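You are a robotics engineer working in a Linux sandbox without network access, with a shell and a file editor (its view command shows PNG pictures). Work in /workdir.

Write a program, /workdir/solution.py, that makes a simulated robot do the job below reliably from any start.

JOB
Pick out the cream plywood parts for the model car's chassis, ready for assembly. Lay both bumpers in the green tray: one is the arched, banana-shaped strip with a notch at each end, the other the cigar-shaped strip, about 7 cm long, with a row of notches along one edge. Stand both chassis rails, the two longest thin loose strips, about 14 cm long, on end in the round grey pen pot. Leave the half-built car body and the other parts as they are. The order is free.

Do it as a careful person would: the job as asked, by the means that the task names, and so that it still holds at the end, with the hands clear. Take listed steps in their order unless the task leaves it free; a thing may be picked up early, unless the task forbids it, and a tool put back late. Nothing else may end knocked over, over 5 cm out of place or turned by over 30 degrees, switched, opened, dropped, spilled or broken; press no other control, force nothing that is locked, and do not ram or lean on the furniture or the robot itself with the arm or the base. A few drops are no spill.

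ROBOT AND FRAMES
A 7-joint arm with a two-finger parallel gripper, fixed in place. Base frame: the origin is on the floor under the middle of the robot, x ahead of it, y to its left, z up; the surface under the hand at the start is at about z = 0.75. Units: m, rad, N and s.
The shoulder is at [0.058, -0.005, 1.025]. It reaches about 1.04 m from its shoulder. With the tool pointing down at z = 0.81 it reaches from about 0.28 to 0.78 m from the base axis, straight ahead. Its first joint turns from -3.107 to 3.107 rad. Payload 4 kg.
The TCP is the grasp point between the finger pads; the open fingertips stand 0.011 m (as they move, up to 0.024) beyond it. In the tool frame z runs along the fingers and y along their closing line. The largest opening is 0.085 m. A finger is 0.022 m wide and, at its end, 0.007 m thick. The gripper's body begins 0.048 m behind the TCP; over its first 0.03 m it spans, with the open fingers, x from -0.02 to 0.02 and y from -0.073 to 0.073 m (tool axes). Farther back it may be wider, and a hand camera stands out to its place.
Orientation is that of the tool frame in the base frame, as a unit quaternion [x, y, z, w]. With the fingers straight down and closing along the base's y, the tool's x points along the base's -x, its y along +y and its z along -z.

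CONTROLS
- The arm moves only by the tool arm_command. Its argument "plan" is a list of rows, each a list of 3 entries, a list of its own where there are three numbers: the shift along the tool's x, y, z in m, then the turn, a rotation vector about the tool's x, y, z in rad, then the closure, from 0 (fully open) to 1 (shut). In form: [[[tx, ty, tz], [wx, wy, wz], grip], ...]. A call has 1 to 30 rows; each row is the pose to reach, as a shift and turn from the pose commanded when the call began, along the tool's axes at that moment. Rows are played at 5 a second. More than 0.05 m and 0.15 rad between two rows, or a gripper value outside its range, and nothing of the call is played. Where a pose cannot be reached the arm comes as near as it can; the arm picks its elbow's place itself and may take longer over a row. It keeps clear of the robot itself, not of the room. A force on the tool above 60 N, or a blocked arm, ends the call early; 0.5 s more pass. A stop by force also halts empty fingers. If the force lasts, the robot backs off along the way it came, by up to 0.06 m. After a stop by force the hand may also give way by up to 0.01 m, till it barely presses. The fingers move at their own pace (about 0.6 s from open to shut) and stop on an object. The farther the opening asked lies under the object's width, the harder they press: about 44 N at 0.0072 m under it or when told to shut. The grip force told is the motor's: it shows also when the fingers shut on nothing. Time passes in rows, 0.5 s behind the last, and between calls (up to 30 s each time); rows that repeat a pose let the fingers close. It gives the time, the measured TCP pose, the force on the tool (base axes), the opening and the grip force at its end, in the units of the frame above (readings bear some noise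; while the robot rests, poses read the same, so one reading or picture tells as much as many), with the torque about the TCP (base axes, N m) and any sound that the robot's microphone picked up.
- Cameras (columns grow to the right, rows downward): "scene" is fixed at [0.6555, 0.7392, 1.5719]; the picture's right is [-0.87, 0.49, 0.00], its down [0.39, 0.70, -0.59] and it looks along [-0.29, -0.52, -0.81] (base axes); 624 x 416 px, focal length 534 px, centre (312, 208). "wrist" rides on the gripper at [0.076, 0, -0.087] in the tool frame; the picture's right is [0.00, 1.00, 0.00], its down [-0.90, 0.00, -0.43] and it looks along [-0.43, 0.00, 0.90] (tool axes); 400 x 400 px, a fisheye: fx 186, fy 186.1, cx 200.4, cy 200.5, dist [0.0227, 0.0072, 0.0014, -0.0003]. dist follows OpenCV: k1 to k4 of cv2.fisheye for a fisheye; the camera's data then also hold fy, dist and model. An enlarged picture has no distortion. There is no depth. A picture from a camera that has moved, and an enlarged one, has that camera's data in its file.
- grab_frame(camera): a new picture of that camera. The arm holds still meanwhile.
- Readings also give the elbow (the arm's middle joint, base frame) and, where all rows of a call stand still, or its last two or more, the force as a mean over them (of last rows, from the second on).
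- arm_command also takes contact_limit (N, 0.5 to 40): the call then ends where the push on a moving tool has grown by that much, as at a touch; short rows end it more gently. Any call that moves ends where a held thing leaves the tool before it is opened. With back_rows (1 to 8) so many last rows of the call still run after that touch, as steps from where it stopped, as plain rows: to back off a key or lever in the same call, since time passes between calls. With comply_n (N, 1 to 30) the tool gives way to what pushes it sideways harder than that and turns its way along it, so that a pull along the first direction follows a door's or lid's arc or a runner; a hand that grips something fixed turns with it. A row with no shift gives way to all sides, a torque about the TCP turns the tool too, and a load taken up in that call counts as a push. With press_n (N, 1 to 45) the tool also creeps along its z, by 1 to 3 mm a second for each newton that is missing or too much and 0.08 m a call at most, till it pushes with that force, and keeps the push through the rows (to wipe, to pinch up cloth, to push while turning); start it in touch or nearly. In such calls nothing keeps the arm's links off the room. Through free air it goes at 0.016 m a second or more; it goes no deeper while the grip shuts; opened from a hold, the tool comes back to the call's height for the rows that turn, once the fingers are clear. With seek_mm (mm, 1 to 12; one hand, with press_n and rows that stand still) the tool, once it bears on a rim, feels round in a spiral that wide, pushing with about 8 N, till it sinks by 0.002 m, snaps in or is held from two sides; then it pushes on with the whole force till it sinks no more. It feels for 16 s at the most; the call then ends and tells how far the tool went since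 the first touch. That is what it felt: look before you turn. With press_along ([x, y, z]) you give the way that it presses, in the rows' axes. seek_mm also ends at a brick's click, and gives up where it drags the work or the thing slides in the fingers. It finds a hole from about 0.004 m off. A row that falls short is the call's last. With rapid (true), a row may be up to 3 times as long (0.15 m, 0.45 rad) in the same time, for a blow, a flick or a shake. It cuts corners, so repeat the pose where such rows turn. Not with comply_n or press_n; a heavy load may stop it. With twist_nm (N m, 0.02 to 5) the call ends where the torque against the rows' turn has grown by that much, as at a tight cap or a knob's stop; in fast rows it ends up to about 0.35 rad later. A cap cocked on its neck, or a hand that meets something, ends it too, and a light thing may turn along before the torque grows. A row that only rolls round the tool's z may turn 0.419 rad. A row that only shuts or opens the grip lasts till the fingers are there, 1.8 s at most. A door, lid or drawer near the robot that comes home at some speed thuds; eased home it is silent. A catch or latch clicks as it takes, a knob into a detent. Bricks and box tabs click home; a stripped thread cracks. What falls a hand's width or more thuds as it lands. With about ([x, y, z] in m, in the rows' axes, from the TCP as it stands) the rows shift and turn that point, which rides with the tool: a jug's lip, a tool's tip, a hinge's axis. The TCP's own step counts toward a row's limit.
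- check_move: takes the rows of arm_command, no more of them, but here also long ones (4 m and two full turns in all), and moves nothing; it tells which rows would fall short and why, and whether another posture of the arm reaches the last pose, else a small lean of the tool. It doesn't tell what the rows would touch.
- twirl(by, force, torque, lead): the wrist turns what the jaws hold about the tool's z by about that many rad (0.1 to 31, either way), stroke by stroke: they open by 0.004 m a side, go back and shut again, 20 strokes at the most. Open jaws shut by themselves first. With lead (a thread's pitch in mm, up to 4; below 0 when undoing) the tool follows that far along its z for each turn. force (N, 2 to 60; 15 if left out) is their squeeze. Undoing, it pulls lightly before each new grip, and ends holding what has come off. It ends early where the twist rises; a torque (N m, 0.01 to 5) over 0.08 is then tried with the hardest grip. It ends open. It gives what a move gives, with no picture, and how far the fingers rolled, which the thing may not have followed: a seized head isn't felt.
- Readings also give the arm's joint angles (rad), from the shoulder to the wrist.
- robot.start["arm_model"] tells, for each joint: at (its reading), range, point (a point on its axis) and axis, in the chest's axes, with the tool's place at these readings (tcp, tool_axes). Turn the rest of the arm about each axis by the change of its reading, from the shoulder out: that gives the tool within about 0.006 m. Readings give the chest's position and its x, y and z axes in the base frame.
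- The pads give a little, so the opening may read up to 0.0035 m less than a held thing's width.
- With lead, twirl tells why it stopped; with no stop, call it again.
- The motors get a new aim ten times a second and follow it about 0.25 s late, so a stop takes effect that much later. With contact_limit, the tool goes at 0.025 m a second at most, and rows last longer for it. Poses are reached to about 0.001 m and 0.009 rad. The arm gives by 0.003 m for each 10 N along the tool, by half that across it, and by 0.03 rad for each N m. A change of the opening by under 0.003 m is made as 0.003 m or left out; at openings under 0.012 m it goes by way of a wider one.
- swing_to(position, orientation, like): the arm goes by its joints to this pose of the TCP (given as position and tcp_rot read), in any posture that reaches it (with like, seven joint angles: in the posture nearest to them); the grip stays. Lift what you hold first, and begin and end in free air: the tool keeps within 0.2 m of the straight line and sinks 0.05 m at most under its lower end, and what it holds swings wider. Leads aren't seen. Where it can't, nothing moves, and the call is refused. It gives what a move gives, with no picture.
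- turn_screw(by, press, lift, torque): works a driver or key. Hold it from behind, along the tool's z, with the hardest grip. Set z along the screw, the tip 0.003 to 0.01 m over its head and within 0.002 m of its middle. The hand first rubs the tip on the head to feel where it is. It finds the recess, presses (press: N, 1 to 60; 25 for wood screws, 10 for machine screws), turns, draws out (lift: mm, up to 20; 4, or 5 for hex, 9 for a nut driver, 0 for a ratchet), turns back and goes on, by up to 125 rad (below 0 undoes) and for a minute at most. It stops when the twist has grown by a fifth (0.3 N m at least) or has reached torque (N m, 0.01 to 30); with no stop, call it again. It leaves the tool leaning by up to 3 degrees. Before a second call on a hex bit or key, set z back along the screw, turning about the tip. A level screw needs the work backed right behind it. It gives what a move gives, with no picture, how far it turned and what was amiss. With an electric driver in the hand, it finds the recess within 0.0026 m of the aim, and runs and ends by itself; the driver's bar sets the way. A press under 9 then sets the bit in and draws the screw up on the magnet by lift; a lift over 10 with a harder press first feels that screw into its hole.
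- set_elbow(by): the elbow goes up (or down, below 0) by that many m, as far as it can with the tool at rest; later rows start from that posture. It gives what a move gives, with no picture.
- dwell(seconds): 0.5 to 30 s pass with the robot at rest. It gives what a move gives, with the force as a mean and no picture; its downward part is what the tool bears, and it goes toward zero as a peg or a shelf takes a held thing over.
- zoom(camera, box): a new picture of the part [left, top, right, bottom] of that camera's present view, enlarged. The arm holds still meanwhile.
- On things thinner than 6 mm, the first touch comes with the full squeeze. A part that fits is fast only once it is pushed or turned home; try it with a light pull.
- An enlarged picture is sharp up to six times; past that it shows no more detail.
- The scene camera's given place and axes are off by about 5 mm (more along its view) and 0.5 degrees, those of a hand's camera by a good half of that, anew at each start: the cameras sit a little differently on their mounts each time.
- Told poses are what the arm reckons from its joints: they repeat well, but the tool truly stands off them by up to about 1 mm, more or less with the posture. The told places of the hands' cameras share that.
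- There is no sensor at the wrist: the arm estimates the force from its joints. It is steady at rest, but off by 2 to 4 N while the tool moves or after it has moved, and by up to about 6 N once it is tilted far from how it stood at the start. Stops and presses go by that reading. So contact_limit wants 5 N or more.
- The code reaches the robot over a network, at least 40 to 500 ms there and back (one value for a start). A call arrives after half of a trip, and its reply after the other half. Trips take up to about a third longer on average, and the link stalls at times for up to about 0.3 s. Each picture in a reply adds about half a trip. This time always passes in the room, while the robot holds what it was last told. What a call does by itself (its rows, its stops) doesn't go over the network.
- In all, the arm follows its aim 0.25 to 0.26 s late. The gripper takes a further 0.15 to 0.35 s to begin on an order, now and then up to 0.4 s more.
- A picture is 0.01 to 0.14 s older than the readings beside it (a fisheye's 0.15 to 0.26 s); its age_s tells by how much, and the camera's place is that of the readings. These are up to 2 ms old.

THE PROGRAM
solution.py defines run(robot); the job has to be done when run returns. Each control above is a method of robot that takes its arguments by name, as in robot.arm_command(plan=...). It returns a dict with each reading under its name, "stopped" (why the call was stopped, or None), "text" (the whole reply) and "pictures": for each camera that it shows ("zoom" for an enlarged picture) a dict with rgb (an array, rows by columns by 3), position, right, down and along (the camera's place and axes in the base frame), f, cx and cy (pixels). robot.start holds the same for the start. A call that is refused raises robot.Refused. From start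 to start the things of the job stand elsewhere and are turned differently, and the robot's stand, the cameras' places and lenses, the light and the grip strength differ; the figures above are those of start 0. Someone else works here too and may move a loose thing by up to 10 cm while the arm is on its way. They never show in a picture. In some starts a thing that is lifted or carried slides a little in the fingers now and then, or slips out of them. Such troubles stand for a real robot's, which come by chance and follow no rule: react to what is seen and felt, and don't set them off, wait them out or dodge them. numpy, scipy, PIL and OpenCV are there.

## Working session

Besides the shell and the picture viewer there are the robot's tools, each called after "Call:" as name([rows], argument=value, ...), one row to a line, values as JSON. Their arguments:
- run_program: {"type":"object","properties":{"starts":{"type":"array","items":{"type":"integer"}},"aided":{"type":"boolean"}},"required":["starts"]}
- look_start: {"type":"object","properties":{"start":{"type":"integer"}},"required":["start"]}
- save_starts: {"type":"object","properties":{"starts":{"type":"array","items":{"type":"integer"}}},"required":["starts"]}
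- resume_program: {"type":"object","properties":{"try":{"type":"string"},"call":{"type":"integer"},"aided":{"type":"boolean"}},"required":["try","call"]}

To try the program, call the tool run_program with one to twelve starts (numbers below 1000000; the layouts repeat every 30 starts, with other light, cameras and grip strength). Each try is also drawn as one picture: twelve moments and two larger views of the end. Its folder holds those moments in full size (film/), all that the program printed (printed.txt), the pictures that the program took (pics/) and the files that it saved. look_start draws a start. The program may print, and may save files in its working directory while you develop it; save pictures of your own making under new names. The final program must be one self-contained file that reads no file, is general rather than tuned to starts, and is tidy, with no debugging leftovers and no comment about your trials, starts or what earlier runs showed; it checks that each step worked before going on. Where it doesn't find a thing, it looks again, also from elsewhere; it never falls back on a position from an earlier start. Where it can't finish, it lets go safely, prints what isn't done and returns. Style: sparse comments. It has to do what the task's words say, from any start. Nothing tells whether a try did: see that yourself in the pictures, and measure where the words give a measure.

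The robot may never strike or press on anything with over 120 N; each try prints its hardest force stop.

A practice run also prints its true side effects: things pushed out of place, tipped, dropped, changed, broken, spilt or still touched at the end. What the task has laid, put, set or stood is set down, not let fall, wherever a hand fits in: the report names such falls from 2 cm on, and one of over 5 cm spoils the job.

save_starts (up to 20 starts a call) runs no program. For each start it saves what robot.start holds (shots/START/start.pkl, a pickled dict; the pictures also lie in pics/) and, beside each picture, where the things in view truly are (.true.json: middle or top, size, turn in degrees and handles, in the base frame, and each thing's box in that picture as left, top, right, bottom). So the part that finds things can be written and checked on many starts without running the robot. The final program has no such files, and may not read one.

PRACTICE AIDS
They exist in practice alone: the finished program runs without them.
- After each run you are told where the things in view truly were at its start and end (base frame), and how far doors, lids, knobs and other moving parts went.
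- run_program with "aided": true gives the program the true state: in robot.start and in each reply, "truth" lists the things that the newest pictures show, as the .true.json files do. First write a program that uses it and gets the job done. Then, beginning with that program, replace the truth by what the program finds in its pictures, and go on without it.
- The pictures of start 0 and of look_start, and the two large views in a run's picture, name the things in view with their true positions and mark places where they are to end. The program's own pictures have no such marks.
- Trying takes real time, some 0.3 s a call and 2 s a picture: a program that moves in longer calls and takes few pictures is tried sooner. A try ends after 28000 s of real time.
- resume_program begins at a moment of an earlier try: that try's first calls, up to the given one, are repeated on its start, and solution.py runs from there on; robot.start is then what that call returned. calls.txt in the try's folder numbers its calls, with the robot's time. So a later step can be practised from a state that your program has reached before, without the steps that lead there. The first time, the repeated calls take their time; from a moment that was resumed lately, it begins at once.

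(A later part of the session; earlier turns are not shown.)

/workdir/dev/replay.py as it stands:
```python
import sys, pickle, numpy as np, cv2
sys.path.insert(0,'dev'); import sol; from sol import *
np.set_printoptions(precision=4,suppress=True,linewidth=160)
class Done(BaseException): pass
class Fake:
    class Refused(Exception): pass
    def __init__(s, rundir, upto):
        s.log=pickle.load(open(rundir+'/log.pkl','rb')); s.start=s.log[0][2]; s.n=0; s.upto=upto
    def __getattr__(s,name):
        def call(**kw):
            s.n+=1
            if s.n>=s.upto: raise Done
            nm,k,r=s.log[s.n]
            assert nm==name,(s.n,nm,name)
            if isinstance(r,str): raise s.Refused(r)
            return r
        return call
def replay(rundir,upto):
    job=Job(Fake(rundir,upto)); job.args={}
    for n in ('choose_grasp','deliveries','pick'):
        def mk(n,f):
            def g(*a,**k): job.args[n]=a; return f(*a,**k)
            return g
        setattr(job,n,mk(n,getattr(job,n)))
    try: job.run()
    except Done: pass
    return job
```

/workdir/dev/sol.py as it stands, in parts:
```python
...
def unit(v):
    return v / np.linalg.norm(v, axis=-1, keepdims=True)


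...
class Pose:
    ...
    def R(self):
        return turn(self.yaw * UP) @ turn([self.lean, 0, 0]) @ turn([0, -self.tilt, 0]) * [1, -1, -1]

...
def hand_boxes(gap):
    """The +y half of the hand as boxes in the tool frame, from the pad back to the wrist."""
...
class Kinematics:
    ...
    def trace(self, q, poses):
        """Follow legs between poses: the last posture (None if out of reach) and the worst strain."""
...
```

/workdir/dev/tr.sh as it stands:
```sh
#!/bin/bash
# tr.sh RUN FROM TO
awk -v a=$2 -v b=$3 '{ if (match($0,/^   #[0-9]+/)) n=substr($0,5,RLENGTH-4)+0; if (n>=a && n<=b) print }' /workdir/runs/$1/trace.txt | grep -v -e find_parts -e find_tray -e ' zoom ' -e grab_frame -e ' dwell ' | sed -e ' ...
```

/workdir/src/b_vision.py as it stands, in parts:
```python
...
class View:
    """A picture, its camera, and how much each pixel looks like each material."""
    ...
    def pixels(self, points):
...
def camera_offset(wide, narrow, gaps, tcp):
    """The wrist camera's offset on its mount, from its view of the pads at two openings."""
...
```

Call:
run_program(starts=[4,6,25,14,11,12], aided=true)

```text
start 4: the program ran to its end; ended at 514 s after 235 calls; force stops 0; side effects: none; picture: runs/023_start4/film.png
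truly, at the start (base frame, m): front bumper middle [0.577, 0.403, 0.751], turned 33.0 degrees; parts tray top [0.619, 0.212, 0.751], turned -93.0 degrees; rear bumper middle [0.571, 0.444, 0.751], turned -4.0 degrees; chassis rail middle [0.413, 0.225, 0.751], turned -69.0 degrees; pen pot middle [0.348, 0.453, 0.799], turned -169.0 degrees; chassis rail middle [0.453, 0.377, 0.751], turned 44.0 degrees; parts tray middle [0.619, 0.212, 0.758], turned -93.0 degrees; side panel middle [0.562, 0.549, 0.807], turned 63.0 degrees; spoked wheel middle [0.697, 0.369, 0.751], turned 51.0 degrees; dashboard middle [0.583, 0.5, 0.751], turned -64.0 degrees; windscreen frame middle [0.542, 0.568, 0.789], turned 153.0 degrees; seat side middle [0.684, 0.435, 0.751], turned -23.0 degrees; console rib middle [0.601, 0.516, 0.751], turned -54.0 degrees; floor plate middle [0.704, 0.423, 0.754], turned -78.0 degrees; hub disc middle [0.636, 0.497, 0.751], turned 15.0 degrees; wing mirror middle [0.668, 0.47, 0.751], turned -71.0 degrees
truly, at the end (base frame, m): front bumper middle [0.628, 0.21, 0.753], turned 84.0 degrees; parts tray top [0.619, 0.212, 0.751], turned -93.0 degrees; rear bumper middle [0.598, 0.213, 0.753], turned 86.0 degrees; chassis rail middle [0.354, 0.448, 0.81], turned -81.0 degrees; pen pot middle [0.346, 0.453, 0.799], turned -168.0 degrees; chassis rail middle [0.338, 0.474, 0.818], turned -89.0 degrees; parts tray middle [0.619, 0.212, 0.758], turned -93.0 degrees; spoked wheel middle [0.697, 0.369, 0.751], turned 51.0 degrees; floor plate middle [0.704, 0.423, 0.754], turned -78.0 degrees; seat side middle [0.684, 0.435, 0.751], turned -23.0 degrees; spoked wheel middle [0.731, 0.405, 0.751], turned 55.0 degrees; wing mirror middle [0.668, 0.47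, 0.751], turned -71.0 degrees; dashboard middle [0.583, 0.5, 0.751], turned -64.0 degrees; spoked wheel middle [0.727, 0.445, 0.751], turned 39.0 degrees; spoked wheel middle [0.756, 0.432, 0.751], turned 1.0 degrees; hub disc middle [0.636, 0.497, 0.751], turned 15.0 degrees
#88 banana-shaped bumper: the fingers missed it
#161 chassis rail: the part slipped out of the fingers
#191 chassis rail: the part slipped out of the fingers
#235 Both bumpers lie in the tray and both rails stand in the pot.
#235 cpu 227

start 6: the program ran to its end; ended at 402 s after 177 calls; force stops 0; side effects: none; picture: runs/023_start6/film.png
truly, at the start (base frame, m): front bumper middle [0.577, 0.403, 0.751], turned 33.0 degrees; parts tray top [0.731, 0.088, 0.751], turned -165.0 degrees; rear bumper middle [0.571, 0.443, 0.751], turned -4.0 degrees; chassis rail middle [0.529, 0.199, 0.751], turned -142.0 degrees; pen pot middle [0.31, 0.486, 0.799], turned -119.0 degrees; chassis rail middle [0.368, 0.21, 0.751], turned 173.0 degrees
truly, at the end (base frame, m): front bumper middle [0.733, 0.079, 0.753], turned 14.0 degrees; parts tray top [0.731, 0.088, 0.751], turned -165.0 degrees; rear bumper middle [0.724, 0.106, 0.753], turned 15.0 degrees; chassis rail middle [0.305, 0.491, 0.811], turned -80.0 degrees; pen pot middle [0.31, 0.486, 0.799], turned -118.0 degrees; chassis rail middle [0.319, 0.486, 0.811], turned 147.0 degrees; parts tray middle [0.731, 0.088, 0.758], turned -165.0 degrees; plywood sheet middle [0.891, 0.205, 0.751], turned 37.0 degrees; spoked wheel middle [0.697, 0.369, 0.751], turned 51.0 degrees; hub disc middle [0.898, 0.255, 0.751], turned 37.0 degrees; spoked wheel middle [0.732, 0.404, 0.751], turned 55.0 degrees; display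 base middle [0.997, 0.0, 0.756], turned -45.0 degrees; floor plate middle [0.704, 0.423, 0.754], turned -78.0 degrees; seat side middle [0.684, 0.435, 0.751], turned -23.0 degrees; spoked wheel middle [0.756, 0.431, 0.751], turned 1.0 degrees; spoked wheel middle [0.727, 0.445, 0.751], turned 39.0 degrees
#177 Both bumpers lie in the tray and both rails stand in the pot.
#177 cpu 164

start 25: the program ran to its end; ended at 485 s after 200 calls; force stops 0; side effects: none; picture: runs/023_start25/film.png
truly, at the start (base frame, m): front bumper middle [0.577, 0.403, 0.751], turned 33.0 degrees; parts tray top [0.725, 0.125, 0.751], turned 46.0 degrees; rear bumper middle [0.571, 0.444, 0.751], turned -4.0 degrees; chassis rail middle [0.808, 0.024, 0.751], turned -28.0 degrees; pen pot middle [0.28, 0.567, 0.799], turned 107.0 degrees; chassis rail middle [0.073, 0.445, 0.751], turned -170.0 degrees
truly, at the end (base frame, m): front bumper middle [0.719, 0.131, 0.753], turned 46.0 degrees; parts tray top [0.725, 0.125, 0.751], turned 46.0 degrees; rear bumper middle [0.74, 0.112, 0.753], turned -133.0 degrees; chassis rail middle [0.28, 0.574, 0.81], turned -54.0 degrees; pen pot middle [0.28, 0.567, 0.799], turned 107.0 degrees; chassis rail middle [0.285, 0.555, 0.812], turned 167.0 degrees; parts tray middle [0.725, 0.125, 0.758], turned 46.0 degrees; plywood sheet middle [0.891, 0.205, 0.751], turned 37.0 degrees; spoked wheel middle [0.697, 0.369, 0.751], turned 51.0 degrees; hub disc middle [0.898, 0.256, 0.751], turned 37.0 degrees; spoked wheel middle [0.731, 0.405, 0.751], turned 55.0 degrees; floor plate middle [0.704, 0.423, 0.754], turned -78.0 degrees; seat side middle [0.684, 0.435, 0.751], turned -23.0 degrees; spoked wheel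 middle [0.756, 0.432, 0.751], turned 1.0 degrees; spoked wheel middle [0.727, 0.445, 0.751], turned 39.0 degrees; display base middle [0.997, 0.0, 0.756], turned -45.0 degrees
#200 Both bumpers lie in the tray and both rails stand in the pot.
#200 cpu 242

start 14: the program ran to its end; ended at 640 s after 238 calls; force stops 0; side effects: none; picture: runs/023_start14/film.png
truly, at the start (base frame, m): front bumper middle [0.577, 0.403, 0.751], turned 33.0 degrees; parts tray top [0.533, 0.266, 0.751], turned -26.0 degrees; rear bumper middle [0.571, 0.444, 0.751], turned -4.0 degrees; chassis rail middle [0.783, 0.038, 0.751], turned 64.0 degrees; pen pot middle [0.377, 0.444, 0.799], turned -87.0 degrees; chassis rail middle [0.156, 0.386, 0.751], turned 155.0 degrees; parts tray middle [0.533, 0.266, 0.758], turned -26.0 degrees; spoked wheel middle [0.697, 0.369, 0.751], turned 51.0 degrees; side panel middle [0.562, 0.549, 0.807], turned 63.0 degrees; seat side middle [0.684, 0.435, 0.751], turned -23.0 degrees; dashboard middle [0.583, 0.5, 0.751], turned -64.0 degrees; floor plate middle [0.704, 0.423, 0.754], turned -78.0 degrees; wing mirror middle [0.668, 0.47, 0.751], turned -71.0 degrees; spoked wheel middle [0.731, 0.405, 0.751], turned 55.0 degrees; console rib middle [0.601, 0.516, 0.751], turned -54.0 degrees; hub disc middle [0.636, 0.497, 0.751], turned 15.0 degrees
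truly, at the end (base frame, m): front bumper middle [0.537, 0.274, 0.753], turned -27.0 degrees; parts tray top [0.533, 0.266, 0.751], turned -26.0 degrees; rear bumper middle [0.526, 0.251, 0.753], turned 155.0 degrees; chassis rail middle [0.384, 0.467, 0.819], turned -80.0 degrees; pen pot middle [0.377, 0.444, 0.799], turned -88.0 degrees; chassis rail middle [0.383, 0.44, 0.81], turned 169.0 degrees; parts tray middle [0.533, 0.266, 0.758], turned -26.0 degrees; spoked wheel middle [0.697, 0.369, 0.751], turned 51.0 degrees; dashboard middle [0.583, 0.5, 0.751], turned -64.0 degrees; seat side middle [0.684, 0.435, 0.751], turned -23.0 degrees; side panel middle [0.562, 0.549, 0.807], turned 63.0 degrees; floor plate middle [0.704, 0.423, 0.754], turned -78.0 degrees; console rib middle [0.601, 0.516, 0.751], turned -54.0 degrees; wing mirror middle [0.668, 0.47, 0.751], turned -71.0 degrees; hub disc middle [0.636, 0.497, 0.751], turned 15.0 degrees; spoked wheel middle [0.731, 0.405, 0.751], turned 55.0 degrees
#78 banana-shaped bumper: the fingers missed it
#238 Both bumpers lie in the tray and both rails stand in the pot.
#238 cpu 267

start 11: the program ran to its end; ended at 381 s after 182 calls; force stops 0; side effects: none; picture: runs/023_start11/film.png
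truly, at the start (base frame, m): front bumper middle [0.577, 0.403, 0.751], turned 33.0 degrees; parts tray top [0.704, 0.222, 0.751], turned 7.0 degrees; rear bumper middle [0.571, 0.444, 0.751], turned -4.0 degrees; chassis rail middle [0.483, 0.241, 0.751], turned -26.0 degrees; pen pot middle [0.422, 0.394, 0.799], turned -37.0 degrees; chassis rail middle [0.166, 0.56, 0.751], turned -153.0 degrees
truly, at the end (base frame, m): front bumper middle [0.702, 0.231, 0.753], turned 6.0 degrees; parts tray top [0.704, 0.222, 0.751], turned 7.0 degrees; rear bumper middle [0.705, 0.201, 0.753], turned -172.0 degrees; chassis rail middle [0.429, 0.387, 0.811], turned -3.0 degrees; pen pot middle [0.422, 0.394, 0.799], turned -37.0 degrees; chassis rail middle [0.408, 0.416, 0.82], turned -27.0 degrees; parts tray middle [0.704, 0.222, 0.758], turned 7.0 degrees; spoked wheel middle [0.697, 0.369, 0.751], turned 51.0 degrees; spoked wheel middle [0.731, 0.405, 0.751], turned 55.0 degrees; floor plate middle [0.704, 0.423, 0.754], turned -78.0 degrees; seat side middle [0.684, 0.435, 0.751], turned -23.0 degrees; plywood sheet middle [0.891, 0.205, 0.751], turned 37.0 degrees; spoked wheel middle [0.756, 0.432, 0.751], turned 1.0 degrees; spoked wheel middle [0.727, 0.445, 0.751], turned 39.0 degrees; hub disc middle [0.898, 0.256, 0.751], turned 37.0 degrees; wing mirror middle [0.668, 0.47, 0.751], turned -71.0 degrees
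#182 Both bumpers lie in the tray and both rails stand in the pot.
#182 cpu 151

start 12: the program ran to its end; ended at 365 s after 172 calls; force stops 0; side effects: none; picture: runs/023_start12/film.png
truly, at the start (base frame, m): front bumper middle [0.542, 0.439, 0.751], turned 33.0 degrees; parts tray top [0.547, 0.323, 0.751], turned -50.0 degrees; rear bumper middle [0.535, 0.479, 0.751], turned -4.0 degrees; chassis rail middle [0.59, 0.171, 0.751], turned -138.0 degrees; pen pot middle [0.341, 0.488, 0.799], turned -81.0 degrees; chassis rail middle [0.205, 0.369, 0.751], turned 74.0 degrees; parts tray middle [0.547, 0.323, 0.758], turned -50.0 degrees
truly, at the end (base frame, m): front bumper middle [0.54, 0.317, 0.753], turned 131.0 degrees; parts tray top [0.547, 0.323, 0.751], turned -50.0 degrees; rear bumper middle [0.563, 0.335, 0.753], turned -54.0 degrees; chassis rail middle [0.342, 0.495, 0.81], turned -61.0 degrees; pen pot middle [0.341, 0.488, 0.799], turned -81.0 degrees; chassis rail middle [0.351, 0.475, 0.814], turned -14.0 degrees; parts tray middle [0.547, 0.323, 0.758], turned -50.0 degrees; wood chip middle [0.568, 0.39, 0.751], turned -57.0 degrees; spoked wheel middle [0.662, 0.405, 0.751], turned 51.0 degrees; seat side middle [0.649, 0.471, 0.751], turned -23.0 degrees; floor plate middle [0.669, 0.458, 0.754], turned -78.0 degrees; dashboard middle [0.548, 0.536, 0.751], turned -64.0 degrees; side panel middle [0.527, 0.584, 0.807], turned 63.0 degrees; spoked wheel middle [0.696, 0.44, 0.751], turned 55.0 degrees; wing mirror middle [0.633, 0.506, 0.751], turned -71.0 degrees; hub disc middle [0.601, 0.533, 0.751], turned 15.0 degrees
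#172 Both bumpers lie in the tray and both rails stand in the pot.
#172 cpu 145
```

```bash
cd /workdir; dev/tr.sh 023_start4 74 108 200; echo; dev/tr.sh 023_start14 66 80 200; grep -h -e choose_grasp -e offset runs/023*/trace.txt | sed 's/np.float64//' | cut -c1-130
```

```text
   #74 rows=3 t=209.4 p=[0.513, 0.3994, 0.9539] gap=0.0256 g=0.0 q=[0.71, 0.78, -0.02, 0.98, 0.01, 1.38, -0.07]  
   #75 check every row is in reach
 choose_grasp -> Grasp(along=(-0.007592366402959298), facing=-1, tilt=(-0.3665191429188092), endwise=True) (4.4s)
   #76 rows=1 t=215.2 p=[0.5132, 0.3993, 0.9544] gap=0.0709 g=0.1 q=[0.71, 0.78, -0.02, 0.98, 0.01, 1.38, -0.07]  
   #77 rows=27 t=221.9 p=[0.5725, 0.4393, 0.8786] gap=0.0709 g=0.1 q=[0.68, 0.86, 0.23, 1.16, -0.57, 0.99, -1.91]  
 find_pot -> [[0.3476, 0.4505], 0.8044] (0.6s)
   #79 rows=4 t=224.3 p=[0.5723, 0.4396, 0.7984] gap=0.0709 g=0.1 q=[0.66, 0.96, 0.18, 1.23, -0.62, 0.83, -1.83]  
 confirm -> <banana c=[0.571, 0.4422, 0.753] yaw=-4.0 pitch=0.0 s=0.978> (0.2s)
   #82 rows=1 t=226.7 p=[0.5704, 0.4352, 0.7983] gap=0.0709 g=0.1 q=[0.66, 0.95, 0.18, 1.25, -0.62, 0.82, -1.82]  
 offset [-0.1, -0.0, -0.6] [-0.001, 0.002, -0.005]
   #83 rows=6 t=228.4 p=[0.5708, 0.435, 0.7742] gap=0.0709 g=0.0 q=[0.65, 0.99, 0.17, 1.25, -0.63, 0.78, -1.79]  
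   #84 rows=11 t=231.3 p=[0.5706, 0.4351, 0.7691] gap=0.0709 g=0.3 q=[0.65, 1.0, 0.16, 1.26, -0.64, 0.77, -1.78] STOP 11: the force on the tool changed by as much as was asked; the commanded po 
 touch -> 0.0002 (0.0s)
   #85 rows=1 t=232.1 p=[0.5706, 0.4338, 0.7702] gap=0.0709 g=0.1 q=[0.65, 0.99, 0.16, 1.26, -0.64, 0.77, -1.78]  
   #86 rows=1 t=233.2 p=[0.5708, 0.4343, 0.7724] gap=0.0598 g=9.6 q=[0.65, 0.99, 0.16, 1.26, -0.64, 0.77, -1.78]  
   #87 rows=1 t=233.6 p=[0.571, 0.4343, 0.7727] gap=0.058 g=0.0 q=[0.65, 0.99, 0.16, 1.26, -0.64, 0.78, -1.78] STOP 1: the held thing left the tool; the commanded pose is now the measured one 
   #88 rows=1 t=234.4 p=[0.5708, 0.4341, 0.7728] gap=0.0673 g=0.0 q=[0.65, 0.99, 0.16, 1.25, -0.64, 0.78, -1.78]  
>> banana-shaped bumper: the fingers missed it
   #89 rows=7 t=236.3 p=[0.5707, 0.4342, 0.9551] gap=0.0673 g=0.2 q=[0.68, 0.78, 0.25, 1.06, -0.53, 1.15, -1.98]  
   #90 rows=24 t=241.7 p=[0.5133, 0.3998, 0.9547] gap=0.0673 g=0.1 q=[0.7, 0.78, -0.05, 0.98, 0.04, 1.38, -0.08]  
 find_pot -> [[0.729, 0.4279], 0.5770] (0.6s)
 find -> [<banana c=[0.5686, 0.4502, 0.753] yaw=-5.4 pitch=0.0 s=0.974>, view] (7.8s)
   #94 rows=3 t=252.2 p=[0.4534, 0.4731, 0.9547] gap=0.0673 g=0.0 q=[0.84, 0.82, -0.09, 0.92, 0.06, 1.41, -0.1]  
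 find_pot -> [[0.3531, 0.4599], 0.5451] (0.7s)
   #96 rows=6 t=255.2 p=[0.5649, 0.333, 0.9541] gap=0.0673 g=0.0 q=[0.56, 0.78, -0.03, 0.98, 0.02, 1.38, -0.05]  
 find_pot -> [[0.7316, 0.4258], 0.6777] (0.8s)
   #98 rows=3 t=257.7 p=[0.5095, 0.4028, 0.9547] gap=0.0673 g=0.0 q=[0.7, 0.78, -0.06, 0.98, 0.05, 1.39, -0.08]  
   #99 check every row is in reach
 choose_grasp -> Grasp(along=(-0.007592366402959298), facing=1, tilt=(0.3665191429188092), endwise=True) (3.8s)
   #100 rows=1 t=262.9 p=[0.5088, 0.4027, 0.9548] gap=0.0713 g=0.0 q=[0.7, 0.78, -0.06, 0.98, 0.04, 1.38, -0.08]  
   #101 rows=12 t=266.0 p=[0.5679, 0.4427, 0.8788] gap=0.0713 g=0.1 q=[0.4, 0.88, -0.39, 1.16, 0.03, 0.89, 0.84]  
 find_pot -> [[0.7005, 0.4932], 0.3417] (1.0s)
   #103 rows=4 t=268.7 p=[0.5686, 0.4435, 0.7988] gap=0.0713 g=0.0 q=[0.4, 0.99, -0.38, 1.22, 0.04, 0.72, 0.87]  
 confirm -> <banana c=[0.5668, 0.4496, 0.753] yaw=-5.3 pitch=0.0 s=0.973> (0.3s)
   #106 rows=1 t=271.2 p=[0.5663, 0.4423, 0.7986] gap=0.0713 g=0.0 q=[0.4, 0.99, -0.38, 1.24, 0.04, 0.72, 0.87]  
 offset [0.1, -0.3, -0.3] [-0.001, 0.001, 0.0]
   #107 rows=6 t=272.9 p=[0.5658, 0.4425, 0.7734] gap=0.0713 g=0.0 q=[0.4, 1.02, -0.38, 1.25, 0.05, 0.67, 0.87]  
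   #108 rows=11 t=275.6 p=[0.566, 0.4425, 0.7686] gap=0.0713 g=0.2 q=[0.4, 1.03, -0.38, 1.25, 0.05, 0.66, 0.87] STOP 10: the force on the tool changed by as much as was asked; the commanded po 
 touch -> -0.0003 (0.0s)

   #66 check every row is in reach
 choose_grasp -> Grasp(along=(-0.007592366402959298), facing=-1, tilt=(-0.3665191429188092), endwise=True) (5.4s)
   #67 rows=1 t=186.0 p=[0.5129, 0.3972, 0.9544] gap=0.0713 g=0.1 q=[0.79, 0.78, 0.17, 1.0, -0.12, 1.38, 0.01]  
   #68 rows=27 t=192.4 p=[0.5727, 0.4369, 0.8781] gap=0.0713 g=0.0 q=[0.77, 0.87, 0.41, 1.18, -0.73, 1.04, -1.83]  
 find_pot -> [[0.3726, 0.4481], 0.8923] (0.5s)
   #70 rows=4 t=195.5 p=[0.5725, 0.4368, 0.7982] gap=0.0713 g=0.0 q=[0.74, 0.97, 0.35, 1.24, -0.78, 0.88, -1.73]  
 confirm -> <banana c=[0.5692, 0.4418, 0.753] yaw=-4.9 pitch=0.0 s=0.974> (0.2s)
   #73 rows=1 t=199.1 p=[0.5681, 0.4352, 0.7987] gap=0.0713 g=0.1 q=[0.75, 0.96, 0.35, 1.26, -0.78, 0.87, -1.73]  
 offset [-0.5, 0.3, -0.2] [-0.0, -0.001, -0.0]
   #74 rows=6 t=201.2 p=[0.5683, 0.434, 0.7732] gap=0.0713 g=0.1 q=[0.74, 1.0, 0.33, 1.27, -0.8, 0.83, -1.7]  
   #75 rows=11 t=204.1 p=[0.5688, 0.4344, 0.769] gap=0.0713 g=0.3 q=[0.74, 1.0, 0.33, 1.27, -0.81, 0.82, -1.7] STOP 10: the force on the tool changed by as much as was asked; the commanded po 
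 touch -> 0.0001 (0.0s)
   #76 rows=1 t=205.2 p=[0.5686, 0.4345, 0.7703] gap=0.0713 g=0.0 q=[0.74, 1.0, 0.33, 1.27, -0.81, 0.82, -1.7]  
   #77 rows=1 t=207.5 p=[0.5685, 0.4335, 0.7723] gap=0.0589 g=0.2 q=[0.74, 1.0, 0.33, 1.28, -0.81, 0.82, -1.7] STOP 1: the held thing left the tool; the commanded pose is now the measured one 
   #78 rows=1 t=208.9 p=[0.5688, 0.4337, 0.7728] gap=0.0667 g=0.1 q=[0.74, 1.0, 0.33, 1.28, -0.81, 0.82, -1.7]  
>> banana-shaped bumper: the fingers missed it
   #79 rows=7 t=211.2 p=[0.5685, 0.4329, 0.9566] gap=0.0667 g=0.0 q=[0.77, 0.78, 0.43, 1.09, -0.66, 1.18, -1.93]  
   #80 rows=24 t=216.8 p=[0.5129, 0.3975, 0.9559] gap=0.0667 g=0.1 q=[0.78, 0.77, 0.13, 1.0, -0.1, 1.38, -0.0]  
 camera_offset -> [[0.0021, 0.0023, 0.0011], 0.8168] (0.4s)
 choose_grasp -> Grasp(along=0.0, facing=1, tilt=(0.24434609527920614), endwise=False) (9.3s)
 offset [-0.2, 0.0, -0.1] [0.001, 0.001, -0.004]
 offset [-0.6, 0.0, 0.0] [-0.002, 0.002, -0.001]
 choose_grasp -> Grasp(along=(-0.008793928367092864), facing=1, tilt=np.float64(0.5061454830783556), endwise=True) (7.0s)
 offset [-0.3, -0.3, -0.2] [-0.001, 0.006, 0.002]
 offset [-0.4, -0.3, 0.1] [-0.001, 0.002, -0.003]
 choose_grasp -> Grasp(along=0.0445, facing=-1, tilt=(0.5235987755982988), endwise=False) (1.3s)
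 offset [-0.9, 0.2, -0.5] [-0.001, -0.001, 0.001]
 offset [-0.1, 0.5, 0.5] [0.002, 0.004, -0.004]
 choose_grasp -> Grasp(along=-0.049, facing=1, tilt=(0.3490658503988659), endwise=False) (1.1s)
 offset [0.1, 0.4, -0.2] [-0.0, -0.003, 0.005]
 offset [0.1, -0.1, 0.6] [-0.002, -0.004, 0.0]
 camera_offset -> [[0.0047, 0.0021, 0.0015], 0.7499] (0.4s)
 choose_grasp -> Grasp(along=0.0, facing=1, tilt=(0.24434609527920614), endwise=False) (6.7s)
 offset [-0.2, 0.4, 0.3] [0.001, 0.001, -0.002]
 offset [0.5, -0.3, -0.2] [-0.004, -0.004, 0.0]
 choose_grasp -> Grasp(along=(-0.005483828599696232), facing=1, tilt=np.float64(0.24434609527920614), endwise=True) (4.5s)
 offset [-0.0, 0.3, -0.4] [0.0, 0.003, -0.005]
 offset [-0.1, 0.0, -0.2] [0.004, -0.001, 0.001]
 choose_grasp -> Grasp(along=-0.049, facing=1, tilt=(0.20943951023931956), endwise=False) (1.5s)
 offset [0.0, 0.2, -0.1] [-0.001, 0.003, -0.002]
 offset [0.2, 0.0, -0.3] [-0.002, 0.001, 0.004]
 choose_grasp -> Grasp(along=0.0445, facing=-1, tilt=(0.5235987755982988), endwise=False) (1.0s)
 offset [0.2, 0.1, -0.4] [-0.005, 0.003, 0.0]
 offset [-0.2, 0.9, 0.5] [-0.004, -0.001, -0.0]
 camera_offset -> [[0.0024, 0.0026, 0.0017], 0.7861] (0.4s)
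 choose_grasp -> Grasp(along=0.0, facing=1, tilt=(0.24434609527920614), endwise=False) (7.6s)
 offset [0.4, -0.1, -0.0] [0.003, 0.002, -0.001]
 offset [0.1, -0.6, -0.5] [0.002, -0.002, 0.001]
 choose_grasp -> Grasp(along=(-0.007592366402959298), facing=-1, tilt=np.float64(-0.3665191429188092), endwise=True) (5.4s)
 offset [-0.5, 0.3, -0.2] [-0.0, -0.001, -0.0]
 choose_grasp -> Grasp(along=(-0.005483828599696232), facing=1, tilt=np.float64(0.24434609527920614), endwise=True) (4.1s)
 offset [0.5, 0.0, 0.7] [0.0, 0.002, -0.001]
 offset [0.3, 0.5, -0.5] [-0.003, 0.002, 0.001]
 choose_grasp -> Grasp(along=-0.049, facing=1, tilt=(0.5235987755982988), endwise=False) (0.4s)
 offset [-0.1, 0.1, 0.3] [-0.002, 0.0, 0.002]
 offset [0.1, -0.4, 0.4] [-0.003, -0.002, -0.003]
 choose_grasp -> Grasp(along=-0.049, facing=1, tilt=(0.5235987755982988), endwise=False) (1.1s)
 offset [0.2, -0.6, 0.4] [0.002, 0.001, -0.001]
 offset [0.3, -0.3, 0.1] [0.001, -0.001, -0.003]
 camera_offset -> [[0.0008, 0.0008, 0.0013], 0.7530] (0.3s)
 choose_grasp -> Grasp(along=0.0, facing=1, tilt=(0.24434609527920614), endwise=False) (5.9s)
 offset [0.2, -0.2, 0.2] [-0.002, 0.003, 0.003]
 offset [0.1, 0.2, 0.1] [-0.001, 0.001, 0.001]
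 choose_grasp -> Grasp(along=(-0.007592366402959298), facing=1, tilt=np.float64(0.3665191429188092), endwise=True) (5.4s)
 offset [0.7, 0.4, 0.4] [-0.001, 0.001, -0.002]
 offset [0.5, 0.5, -0.4] [-0.003, -0.003, 0.006]
 choose_grasp -> Grasp(along=-0.049, facing=1, tilt=(0.5235987755982988), endwise=False) (2.7s)
 offset [1.1, 0.2, -0.2] [0.003, -0.001, -0.0]
 offset [0.5, 0.6, -0.8] [0.001, 0.004, 0.001]
 choose_grasp -> Grasp(along=-0.049, facing=1, tilt=(0.5235987755982988), endwise=False) (4.1s)
 offset [1.2, 0.3, -0.2] [-0.004, 0.001, -0.0]
 offset [0.6, 0.0, -0.5] [0.0, 0.003, -0.0]
 camera_offset -> [[0.0036, 0.0018, 0.0005], 0.8099] (0.3s)
 choose_grasp -> Grasp(along=0.0, facing=1, tilt=(0.24434609527920614), endwise=False) (9.0s)
 offset [0.3, -1.0, 0.1] [-0.0, 0.001, -0.003]
 offset [-0.1, -1.5, 0.3] [0.003, -0.001, -0.003]
 choose_grasp -> Grasp(along=(-0.007592366402959298), facing=-1, tilt=np.float64(-0.3665191429188092), endwise=True) (4.4s)
 offset [-0.1, -0.0, -0.6] [-0.001, 0.002, -0.005]
 choose_grasp -> Grasp(along=(-0.007592366402959298), facing=1, tilt=np.float64(0.3665191429188092), endwise=True) (3.8s)
 offset [0.1, -0.3, -0.3] [-0.001, 0.001, 0.0]
 offset [-0.1, 0.1, 0.3] [0.003, 0.0, 0.002]
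 choose_grasp -> Grasp(along=-0.049, facing=1, tilt=(0.20943951023931956), endwise=False) (2.0s)
 offset [0.9, -0.5, -0.1] [0.002, 0.001, 0.002]
 offset [-0.4, -0.8, -0.9] [0.001, -0.0, -0.0]
 choose_grasp -> Grasp(along=0.0445, facing=-1, tilt=(0.5235987755982988), endwise=False) (3.8s)
 offset [-0.4, 0.1, 0.0] [-0.003, 0.002, -0.002]
 choose_grasp -> Grasp(along=0.0445, facing=-1, tilt=(0.5235987755982988), endwise=False) (1.0s)
 offset [-0.3, 0.1, 0.3] [0.002, 0.002, 0.002]
 offset [0.1, -0.0, -0.1] [0.002, -0.001, 0.002]
 camera_offset -> [[0.0065, 0.0018, -0.004], 0.7921] (0.4s)
 choose_grasp -> Grasp(along=0.0, facing=1, tilt=(0.3665191429188092), endwise=False) (14.0s)
 offset [-0.4, 0.1, -0.0] [0.003, 0.001, -0.001]
 offset [-0.2, 0.5, 0.4] [-0.0, 0.0, 0.004]
 choose_grasp -> Grasp(along=(-0.007592366402959298), facing=1, tilt=np.float64(0.3665191429188092), endwise=True) (3.2s)
 offset [0.1, -0.3, -0.4] [0.001, 0.002, 0.001]
 offset [0.0, -1.0, -0.7] [-0.001, 0.001, -0.002]
 choose_grasp -> Grasp(along=-0.049, facing=1, tilt=(0.3490658503988659), endwise=False) (4.4s)
 offset [0.2, -1.1, -0.8] [0.001, 0.0, -0.001]
 offset [0.1, -1.3, -0.0] [-0.003, 0.001, -0.002]
 choose_grasp -> Grasp(along=-0.049, facing=1, tilt=(0.5235987755982988), endwise=False) (3.5s)
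 offset [-0.1, -0.5, -0.0] [-0.001, -0.001, 0.001]
 offset [0.2, -0.5, -0.4] [0.001, 0.001, -0.0]
```

```bash
cd /workdir; dev/tr.sh 023_start4 140 200 180; cat dev/t7.py; python dev/t7.py runs/023_start4
```

```text
   #140 rows=1 t=340.5 p=[0.3978, 0.3309, 0.9542] gap=0.0248 g=0.1 q=[0.63, 0.48, -0.21, 1.55, 0.1, 1.12, -0.17]  
   #141 rows=5 t=342.1 p=[0.4203, 0.3454, 0.886] gap=0.0248 g=0.0 q=[0.62, 0.5, -0.2, 1.79, 0.17, 0.65, -0.14]  
 find_pot -> [[0.3494, 0.4565], 1.7948] (0.6s)
   #143 rows=4 t=344.6 p=[0.4197, 0.3448, 0.8056] gap=0.0248 g=0.0 q=[0.66, 0.64, -0.14, 1.88, 0.21, 0.43, -0.19]  
 confirm -> <chassi c=[0.4552, 0.3791, 0.753] yaw=43.9 pitch=0.0 s=0.976> (0.2s)
   #146 rows=1 t=347.1 p=[0.4198, 0.3437, 0.8057] gap=0.0248 g=0.2 q=[0.66, 0.64, -0.14, 1.88, 0.21, 0.42, -0.19]  
 offset [0.9, -0.5, -0.1] [0.002, 0.001, 0.002]
   #147 rows=6 t=348.8 p=[0.4191, 0.3433, 0.78] gap=0.0248 g=0.2 q=[0.68, 0.7, -0.12, 1.9, 0.22, 0.36, -0.2]  
   #148 rows=11 t=350.9 p=[0.4196, 0.344, 0.7756] gap=0.0248 g=0.0 q=[0.68, 0.7, -0.12, 1.89, 0.22, 0.35, -0.2] STOP 8: the force on the tool changed by as much as was asked; the c
 touch -> -0.0002 (0.0s)
   #149 rows=1 t=352.8 p=[0.4197, 0.3438, 0.7764] gap=0.013 g=16.5 q=[0.68, 0.7, -0.12, 1.89, 0.22, 0.35, -0.2]  
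   #150 rows=1 t=354.1 p=[0.4197, 0.3438, 0.7764] gap=0.013 g=27.8 q=[0.68, 0.7, -0.12, 1.89, 0.22, 0.35, -0.2]  
   #151 rows=4 t=355.5 p=[0.4194, 0.3433, 0.8061] gap=0.013 g=28.1 q=[0.66, 0.64, -0.14, 1.88, 0.21, 0.42, -0.18]  
 fit_held -> <chassi c=[0.4555, 0.3779, 0.7835] yaw=44.2 pitch=0.0 s=1.000> (0.7s)
 route -> [<Pose [0.4189, 0.3442, 0.8806] [43.9, 12.0, 0.0]>, <Pose [0.3939, 0.3774, 0.9039] [24.6, 3.9, 0.0]>, <Pose [0.3689, 0.4106, 0.9272] [5.3, -4.3, 0.0]>, <Pose [0.3439, 0.4
   #154 check every row is in reach
   #155 rows=25 t=363.8 p=[0.2946, 0.509, 0.9974] gap=0.013 g=27.6 q=[0.87, 0.55, 0.0, 1.4, -0.54, 1.14, -1.57]  
 fit_held -> <chassi c=[0.3092, 0.491, 0.9485] yaw=-51.9 pitch=-40.6 s=0.968> (0.8s)
 find_pot -> [[0.3504, 0.4517], 2.0146] (0.7s)
   #159 rows=7 t=369.9 p=[0.3356, 0.4496, 1.0219] gap=0.013 g=28.1 q=[0.35, 0.68, -0.2, 1.59, -1.02, 1.33, -0.93]  
 offset [-0.4, -0.8, -0.9] [0.001, -0.0, -0.0]
   #160 rows=29 t=377.1 p=[0.3356, 0.45, 0.8805] gap=0.013 g=28.0 q=[0.34, 0.93, -0.21, 1.66, -1.06, 1.16, -0.64]  
   #161 rows=21 t=379.8 p=[0.3365, 0.4501, 0.8689] gap=0.0 g=9.9 q=[0.34, 0.96, -0.21, 1.66, -1.06, 1.15, -0.62] STOP 13: the held thing left the tool; the commanded pose is now th
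>> chassis rail: the part slipped out of the fingers
   #162 rows=4 t=381.2 p=[0.3369, 0.4497, 0.9558] gap=0.0 g=9.0 q=[0.34, 0.79, -0.22, 1.64, -1.03, 1.24, -0.79]  
   #163 rows=24 t=386.6 p=[0.304, 0.3916, 0.9555] gap=0.0 g=9.7 q=[0.84, 0.46, -0.26, 1.58, 0.13, 1.12, -0.22]  
 find_pot -> [[0.3474, 0.4552], 1.8515] (0.6s)
 find_standing -> [[[0.3354, 0.4352, 0.753], [0.3428, 0.5033, 0.8717]]] (0.4s)
 count_standing -> 1 (1.6s)
   #167 rows=1 t=390.4 p=[0.3008, 0.3956, 0.9554] gap=0.0 g=9.6 q=[0.85, 0.46, -0.26, 1.58, 0.13, 1.12, -0.22]  
 find_pot -> [[0.3477, 0.4553], 1.9193] (0.8s)
 find_standing -> [[[0.3357, 0.4353, 0.753], [0.3431, 0.5033, 0.8717]]] (0.4s)
 count_standing -> 1 (1.7s)
   #171 rows=8 t=396.0 p=[0.3305, 0.1844, 0.9554] gap=0.0 g=9.7 q=[0.49, 0.16, -0.12, 2.0, 0.02, 0.98, -0.11]  
 find_pot -> [[0.3481, 0.4513], 1.6567] (0.9s)
 find -> [<chassi c=[0.4158, 0.2272, 0.753] yaw=-69.2 pitch=0.0 s=0.970>, view] (7.0s)
   #175 check every row is in reach
 choose_grasp -> Grasp(along=0.0445, facing=-1, tilt=(0.5235987755982988), endwise=False) (3.8s)
   #176 rows=1 t=409.8 p=[0.3306, 0.1848, 0.9552] gap=0.0248 g=0.0 q=[0.49, 0.16, -0.12, 2.0, 0.03, 0.98, -0.12]  
   #177 rows=18 t=413.9 p=[0.4333, 0.1812, 0.8865] gap=0.0248 g=0.2 q=[-0.11, 0.56, -0.27, 1.84, -0.46, 0.93, 2.11]  
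 find_pot -> [[0.3439, 0.4576], 1.7226] (0.5s)
   #179 rows=4 t=416.4 p=[0.4331, 0.1809, 0.8064] gap=0.0248 g=0.0 q=[-0.12, 0.73, -0.3, 1.9, -0.48, 0.73, 2.2]  
 confirm -> <chassi c=[0.4133, 0.2273, 0.753] yaw=-69.2 pitch=0.0 s=0.970> (0.3s)
   #182 rows=1 t=419.0 p=[0.4305, 0.181, 0.8064] gap=0.0248 g=0.2 q=[-0.11, 0.72, -0.28, 1.91, -0.49, 0.72, 2.22]  
 offset [-0.4, 0.1, 0.0] [-0.003, 0.002, -0.002]
   #183 rows=6 t=420.7 p=[0.4303, 0.1812, 0.782] gap=0.0248 g=0.1 q=[-0.12, 0.78, -0.29, 1.92, -0.5, 0.66, 2.25]  
   #184 rows=11 t=423.2 p=[0.4308, 0.1811, 0.7762] gap=0.0248 g=0.0 q=[-0.12, 0.8, -0.3, 1.92, -0.5, 0.65, 2.26] STOP 10: the force on the tool changed by as much as was asked; the
 touch -> -0.0002 (0.0s)
   #185 rows=1 t=424.6 p=[0.4309, 0.181, 0.7765] gap=0.013 g=14.8 q=[-0.12, 0.8, -0.3, 1.92, -0.5, 0.65, 2.26]  
   #186 rows=1 t=425.7 p=[0.4309, 0.181, 0.7765] gap=0.013 g=27.5 q=[-0.12, 0.8, -0.3, 1.92, -0.5, 0.65, 2.26]  
   #187 rows=4 t=427.1 p=[0.4305, 0.1808, 0.806] gap=0.013 g=27.3 q=[-0.12, 0.73, -0.29, 1.91, -0.48, 0.72, 2.21]  
 fit_held -> <chassi c=[0.4127, 0.2269, 0.783] yaw=-67.7 pitch=-0.3 s=0.999> (0.9s)
 route -> [<Pose [0.4309, 0.1809, 0.8812] [110.8, 30.0, 0.0]>, <Pose [0.4222, 0.238, 0.9081] [129.3, 18.3, 0.0]>, <Pose [0.4134, 0.295, 0.935] [147.7, 6.5, 0.0]>, <Pose [0.4046, 0.
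   #190 check every row is in reach
   #191 rows=24 t=431.6 p=[0.4228, 0.234, 0.9058] gap=0.0 g=0.1 q=[0.16, 0.53, -0.28, 1.72, -0.21, 1.0, 1.95] STOP 7: the held thing left the tool; the commanded pose is now the me
>> chassis rail: the part slipped out of the fingers
   #192 rows=3 t=432.8 p=[0.4222, 0.2339, 0.9553] gap=0.0 g=0.1 q=[0.15, 0.46, -0.29, 1.65, -0.21, 1.14, 1.92]  
   #193 rows=20 t=437.4 p=[0.356, 0.1978, 0.9549] gap=0.0 g=0.1 q=[0.61, 0.22, 0.04, 1.93, -0.01, 0.99, -0.08]  
 find_pot -> [[0.349, 0.4573], 1.6272] (0.8s)
   #197 rows=3 t=449.4 p=[0.2812, 0.2415, 0.955] gap=0.0 g=0.1 q=[0.76, 0.16, -0.08, 2.0, 0.02, 0.97, -0.14]  
 find_pot -> [[0.3455, 0.4546], 1.6796] (0.8s)
 find -> [<chassi c=[0.34, 0.2916, 0.753] yaw=-27.6 pitch=0.0 s=0.967>, view] (13.8s)
import sys,pickle; sys.path.insert(0,'/workdir/dev')
from sol import *
np.set_printoptions(precision=1,suppress=True,linewidth=160)
log=pickle.load(open(sys.argv[1]+'/log.pkl','rb')); last=None; out=[]
for n,(name,kw,r) in enumerate(log):
    if not isinstance(r,dict) or 'position' not in r or name=='dwell': continue
    if r['grasp_force']<8 or r['finger_gap']<0.005:
        if out: print(' '.join(out)); print(); out=[]
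        continue
    R=Rotation.from_quat(r['tcp_rot']).as_matrix(); p=np.array(r['position'])
    c=[t for t in r.get('truth',[]) if 'rail' in t['name'] or 'bumper' in t['name']]
    if not c: continue
    t=min(c,key=lambda t:np.linalg.norm(np.array(t['centre'])-p)+(0.1 if abs(t['centre'][2]-0.81)<0.002 and t['tilt']>50 and t['tilt']<58 else 0))
    l=(np.array(t['centre'])-p)@R*1000
    if not out: out.append(t['name'][:7]+' g=%.0f'%r['grasp_force'])
    if len(sys.argv)>2 and n%int(sys.argv[2]): continue
    out.append(f"#{n}({l[0]:.0f},{l[1]:.0f},{l[2]:.0f})")
front b g=17 #46(-7,1,24) #47(-8,-0,24) #48(-7,0,24) #52(-7,0,24) #56(-7,0,24) #57(-7,0,24) #58(-7,0,24)

rear bu g=10 #86(-3,2,23)

rear bu g=19 #110(-1,0,20) #111(-1,0,20) #112(-3,-0,20) #116(-1,0,20) #120(-2,-0,21) #121(-2,-0,21) #122(-1,-0,20)

chassis g=16 #149(42,-0,34) #150(41,-0,35) #151(41,-0,34) #155(41,-0,34) #159(41,0,34) #160(41,-1,35)

chassis g=15 #185(28,-1,46) #186(28,-1,46) #187(29,-1,45)

chassis g=16 #211(29,0,46) #212(29,0,46) #213(29,-0,46) #217(29,0,46) #221(29,1,46) #222(29,1,46) #223(29,1,45)
```

```bash
cd /workdir; cat > dev/t22.py <<'EOF'
import sys,pickle,re,glob; sys.path.insert(0,'/workdir/dev')
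from sol import *
np.set_printoptions(precision=1,suppress=True,linewidth=160)
for d in sorted(sum((glob.glob('runs/'+p) for p in sys.argv[1:]),[])):
    log=pickle.load(open(d+'/log.pkl','rb')); n=0; out=[]
    for line in open(d+'/trace.txt'):
        m=re.match(r'   #(\d+)',line)
        if m: n=int(m[1])
        m=re.match(r' confirm -> <(\w+).* c=\[(.*?)\]',line)
        if m:
            c=np.array(eval(m[2])); r=log[n-1][2]; R=Rotation.from_quat(r['tcp_rot']).as_matrix()
            ts=[t for t in log[n][2].get('truth',[]) if 'centre' in t and ('rail' in t['name'] or 'bumper' in t['name'])]
            if not ts: continue
            t=min(ts,key=lambda t:np.linalg.norm(np.array(t['centre'])-c))
            e=(c-t['centre'])[:2]*1000; x=unit(R[:2,0]); tilt=np.degrees(np.arcsin(R[2,0]))
            out.append(f"{m[1][:3]} t{tilt:+.0f} ({e@x:+.1f},{e@R[:2,1]:+.1f})")
    print(d[5:],' | '.join(out))
EOF
python dev/t22.py '019*' '022*' '023*'
```

```text
019_start19 cig t+14 (+2.1,-0.5) | ban t-9 (+2.3,-1.7) | cha t+30 (+2.5,+0.8) | cha t+30 (+1.5,-1.3)
019_start20 cig t+14 (+3.1,+0.2) | ban t+14 (+0.9,+2.0) | cha t+12 (+2.0,+1.7) | cha t+30 (+0.4,+0.1)
019_start21 cig t+21 (+1.3,+0.4) | ban t+9 (+3.1,-1.2) | cha t+30 (+2.9,+2.1) | cha t+30 (+3.3,+0.2)
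019_start22 cig t+21 (+2.7,-1.1) | ban t-9 (+4.9,+1.0) | cha t+30 (+2.8,+2.4) | cha t+12 (+4.2,+2.1) | cha t+12 (+4.6,+1.5) | cha t+12 (+4.1,+1.9) | cha t+20 (+4.0,+2.0)
019_start26 cig t+29 (+2.4,-1.2) | cig t-14 (+2.8,-0.2) | ban t+9 (+1.8,-0.2) | ban t+14 (+1.9,-0.4) | cha t+30 (+2.8,+0.3) | cha t+30 (+2.4,-0.7) | cha t+30 (+2.7,-1.0)
019_start5 cig t+21 (+1.7,+0.1) | ban t+9 (+2.0,+0.0) | cha t+30 (+1.6,-1.4) | cha t+30 (-0.1,-0.4)
019_start7 cig t+21 (+1.6,+0.0) | ban t+9 (+1.8,+1.2) | cha t+20 (+1.7,+0.8) | cha t+30 (+2.0,+1.2)
019_start9 cig t+14 (+1.8,+0.5) | ban t+14 (-0.1,-0.6) | cha t+38 (+1.5,-0.9) | cha t+30 (+0.7,-0.1)
022_start10 cig t+21 (+2.9,+0.0) | cha t+30 (+2.2,+0.3) | cha t+12 (+3.8,+1.3) | ban t-14 (+4.0,+0.8)
022_start22 cig t+21 (+2.1,-1.1) | cha t+30 (+2.4,+2.1) | cha t+20 (+1.9,+0.1) | ban t+14 (+1.0,+0.6)
022_start26 cig t+21 (+2.5,-0.9) | cha t+12 (+2.5,-1.0) | cha t+30 (+2.5,-0.0) | ban t+9 (+1.7,-0.6)
022_start4 cig t+14 (+2.9,-0.1) | cha t+12 (+2.6,+0.5) | cha t+30 (+2.2,-0.4)
022_start6 cig t+21 (+2.3,+0.3) | cha t+20 (+1.7,-1.5) | cha t+30 (+0.3,-0.7)
022_start7 cig t+21 (+1.3,+0.3) | ban t+9 (+1.4,+1.0) | cha t+20 (+1.7,+0.6) | cha t+30 (+1.7,+1.1)
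023_start11 cig t+14 (+2.1,-0.5) | ban t+29 (+2.1,+0.2) | cha t+30 (+2.7,+1.3) | cha t+20 (+2.0,+1.3)
023_start12 cig t+14 (+1.8,-0.1) | ban t+14 (+2.2,-0.5) | cha t+12 (+3.6,-1.7) | cha t+30 (+3.0,-0.8)
023_start14 cig t+14 (+2.3,-0.2) | ban t-21 (+2.3,+1.6) | ban t+14 (+2.4,+0.3) | cha t+30 (+3.2,+0.7) | cha t+30 (+3.4,+1.5)
023_start25 cig t+14 (+2.2,-0.1) | ban t+21 (+1.2,-0.1) | cha t+30 (+2.9,+0.5) | cha t+30 (+2.4,+0.1)
023_start4 cig t+14 (+2.9,-0.4) | ban t-21 (+1.8,-0.1) | ban t+21 (+2.7,+0.6) | cha t+12 (+3.0,+0.0) | cha t+30 (+2.0,+1.1) | cha t+30 (+2.0,+0.8)
023_start6 cig t+21 (+2.3,+0.2) | ban t+21 (+1.8,+0.9) | cha t+20 (+1.8,-1.3) | cha t+30 (+0.6,-1.0)
```

```bash
cd /workdir; grep -h camera_offset runs/01[69]*/trace.txt runs/02[23]*/trace.txt | cut -c18-50 | tr '\n' ' '; cat > dev/t23.py <<'EOF'
from replay import *
ims=[]
for run in ('023_start4','023_start25'):
    log=pickle.load(open(f'runs/{run}/log.pkl','rb'))
    z=[n for n,(name,kw,r) in enumerate(log) if name=='zoom' and kw['camera']=='wrist'][:2]
    vs=[];gaps=[]
    for n in z:
        r=log[n-1][2]; R=Rotation.from_quat(r['tcp_rot']).as_matrix(); p=np.array(r['position'])
        vs.append(View(log[n][2]['pictures']['zoom'],0.0,R)); gaps.append(r['finger_gap'])
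    off,s=camera_offset(*vs,gaps,p); print(off,s)
    v=vs[1]; k=4
    im=cv2.resize((255*(v.rgb/255)**0.6).astype(np.uint8),None,fx=k,fy=k,interpolation=cv2.INTER_CUBIC)
    for side in (1,-1):
        box=hand_boxes(gaps[1])[0]
        c=np.array(list(product(*box.T)))*[1,side,1]
        uv=v.pixels(p+(c-off)@R.T)*k
        for i in range(8):
            for j in range(i):
                if bin(i^j).count('1')==1: cv2.line(im,tuple(uv[i].astype(int)),tuple(uv[j].astype(int)),(255,0,0),1)
    c=(v.pixels(p+(np.array([0,0,0.012])-off)@R.T)*k).astype(int)
    ims.append(im[c[1]-230:c[1]+230,c[0]-330:c[0]+330])
cv2.imwrite('dev/o.png',np.vstack(ims)[...,::-1])
EOF
python dev/t23.py
```

```text
 [[-0.0015, 0.0005, 0.0064], 0.84  [[0.0022, 0.0027, 0.0014], 0.623  [[0.0044, -0.0012, 0.0025], 0.77  [[0.0007, 0.0008, 0.0012], 0.759  [[0.0036, -0.0043, 0.0006], 0.75  [[0.0014, -0.0018, 0.006], 0.831  [[-0.0009, 0.0019, 0.0024], 0.81  [[0.0, 0.0027, 0.0028], 0.8336]   [[0.0046, 0.0009, 0.0013], 0.652  [[0.0033, -0.0012, 0.0059], 0.84  [[0.0025, 0.0007, 0.0009], 0.833  [[0.0036, -0.0049, -0.002], 0.81  [[0.0023, 0.0007, -0.0004], 0.79  [[0.0057, -0.0001, -0.006], 0.80  [[0.0042, 0.0008, 0.0014], 0.817  [[0.0033, -0.001, 0.0063], 0.846  [[0.0035, 0.0021, 0.0004], 0.807  [[0.0062, 0.0017, -0.004], 0.839  [[0.0035, -0.0051, -0.0021], 0.8  [[0.0021, 0.0023, 0.0011], 0.816  [[0.0047, 0.0021, 0.0015], 0.749  [[0.0024, 0.0026, 0.0017], 0.786  [[0.0008, 0.0008, 0.0013], 0.753  [[0.0036, 0.0018, 0.0005], 0.809  [[0.0065, 0.0018, -0.004], 0.792 [0.0036 0.0018 0.0005] 0.8099008202552795
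[0.0008 0.0008 0.0013] 0.7529844641685486
```

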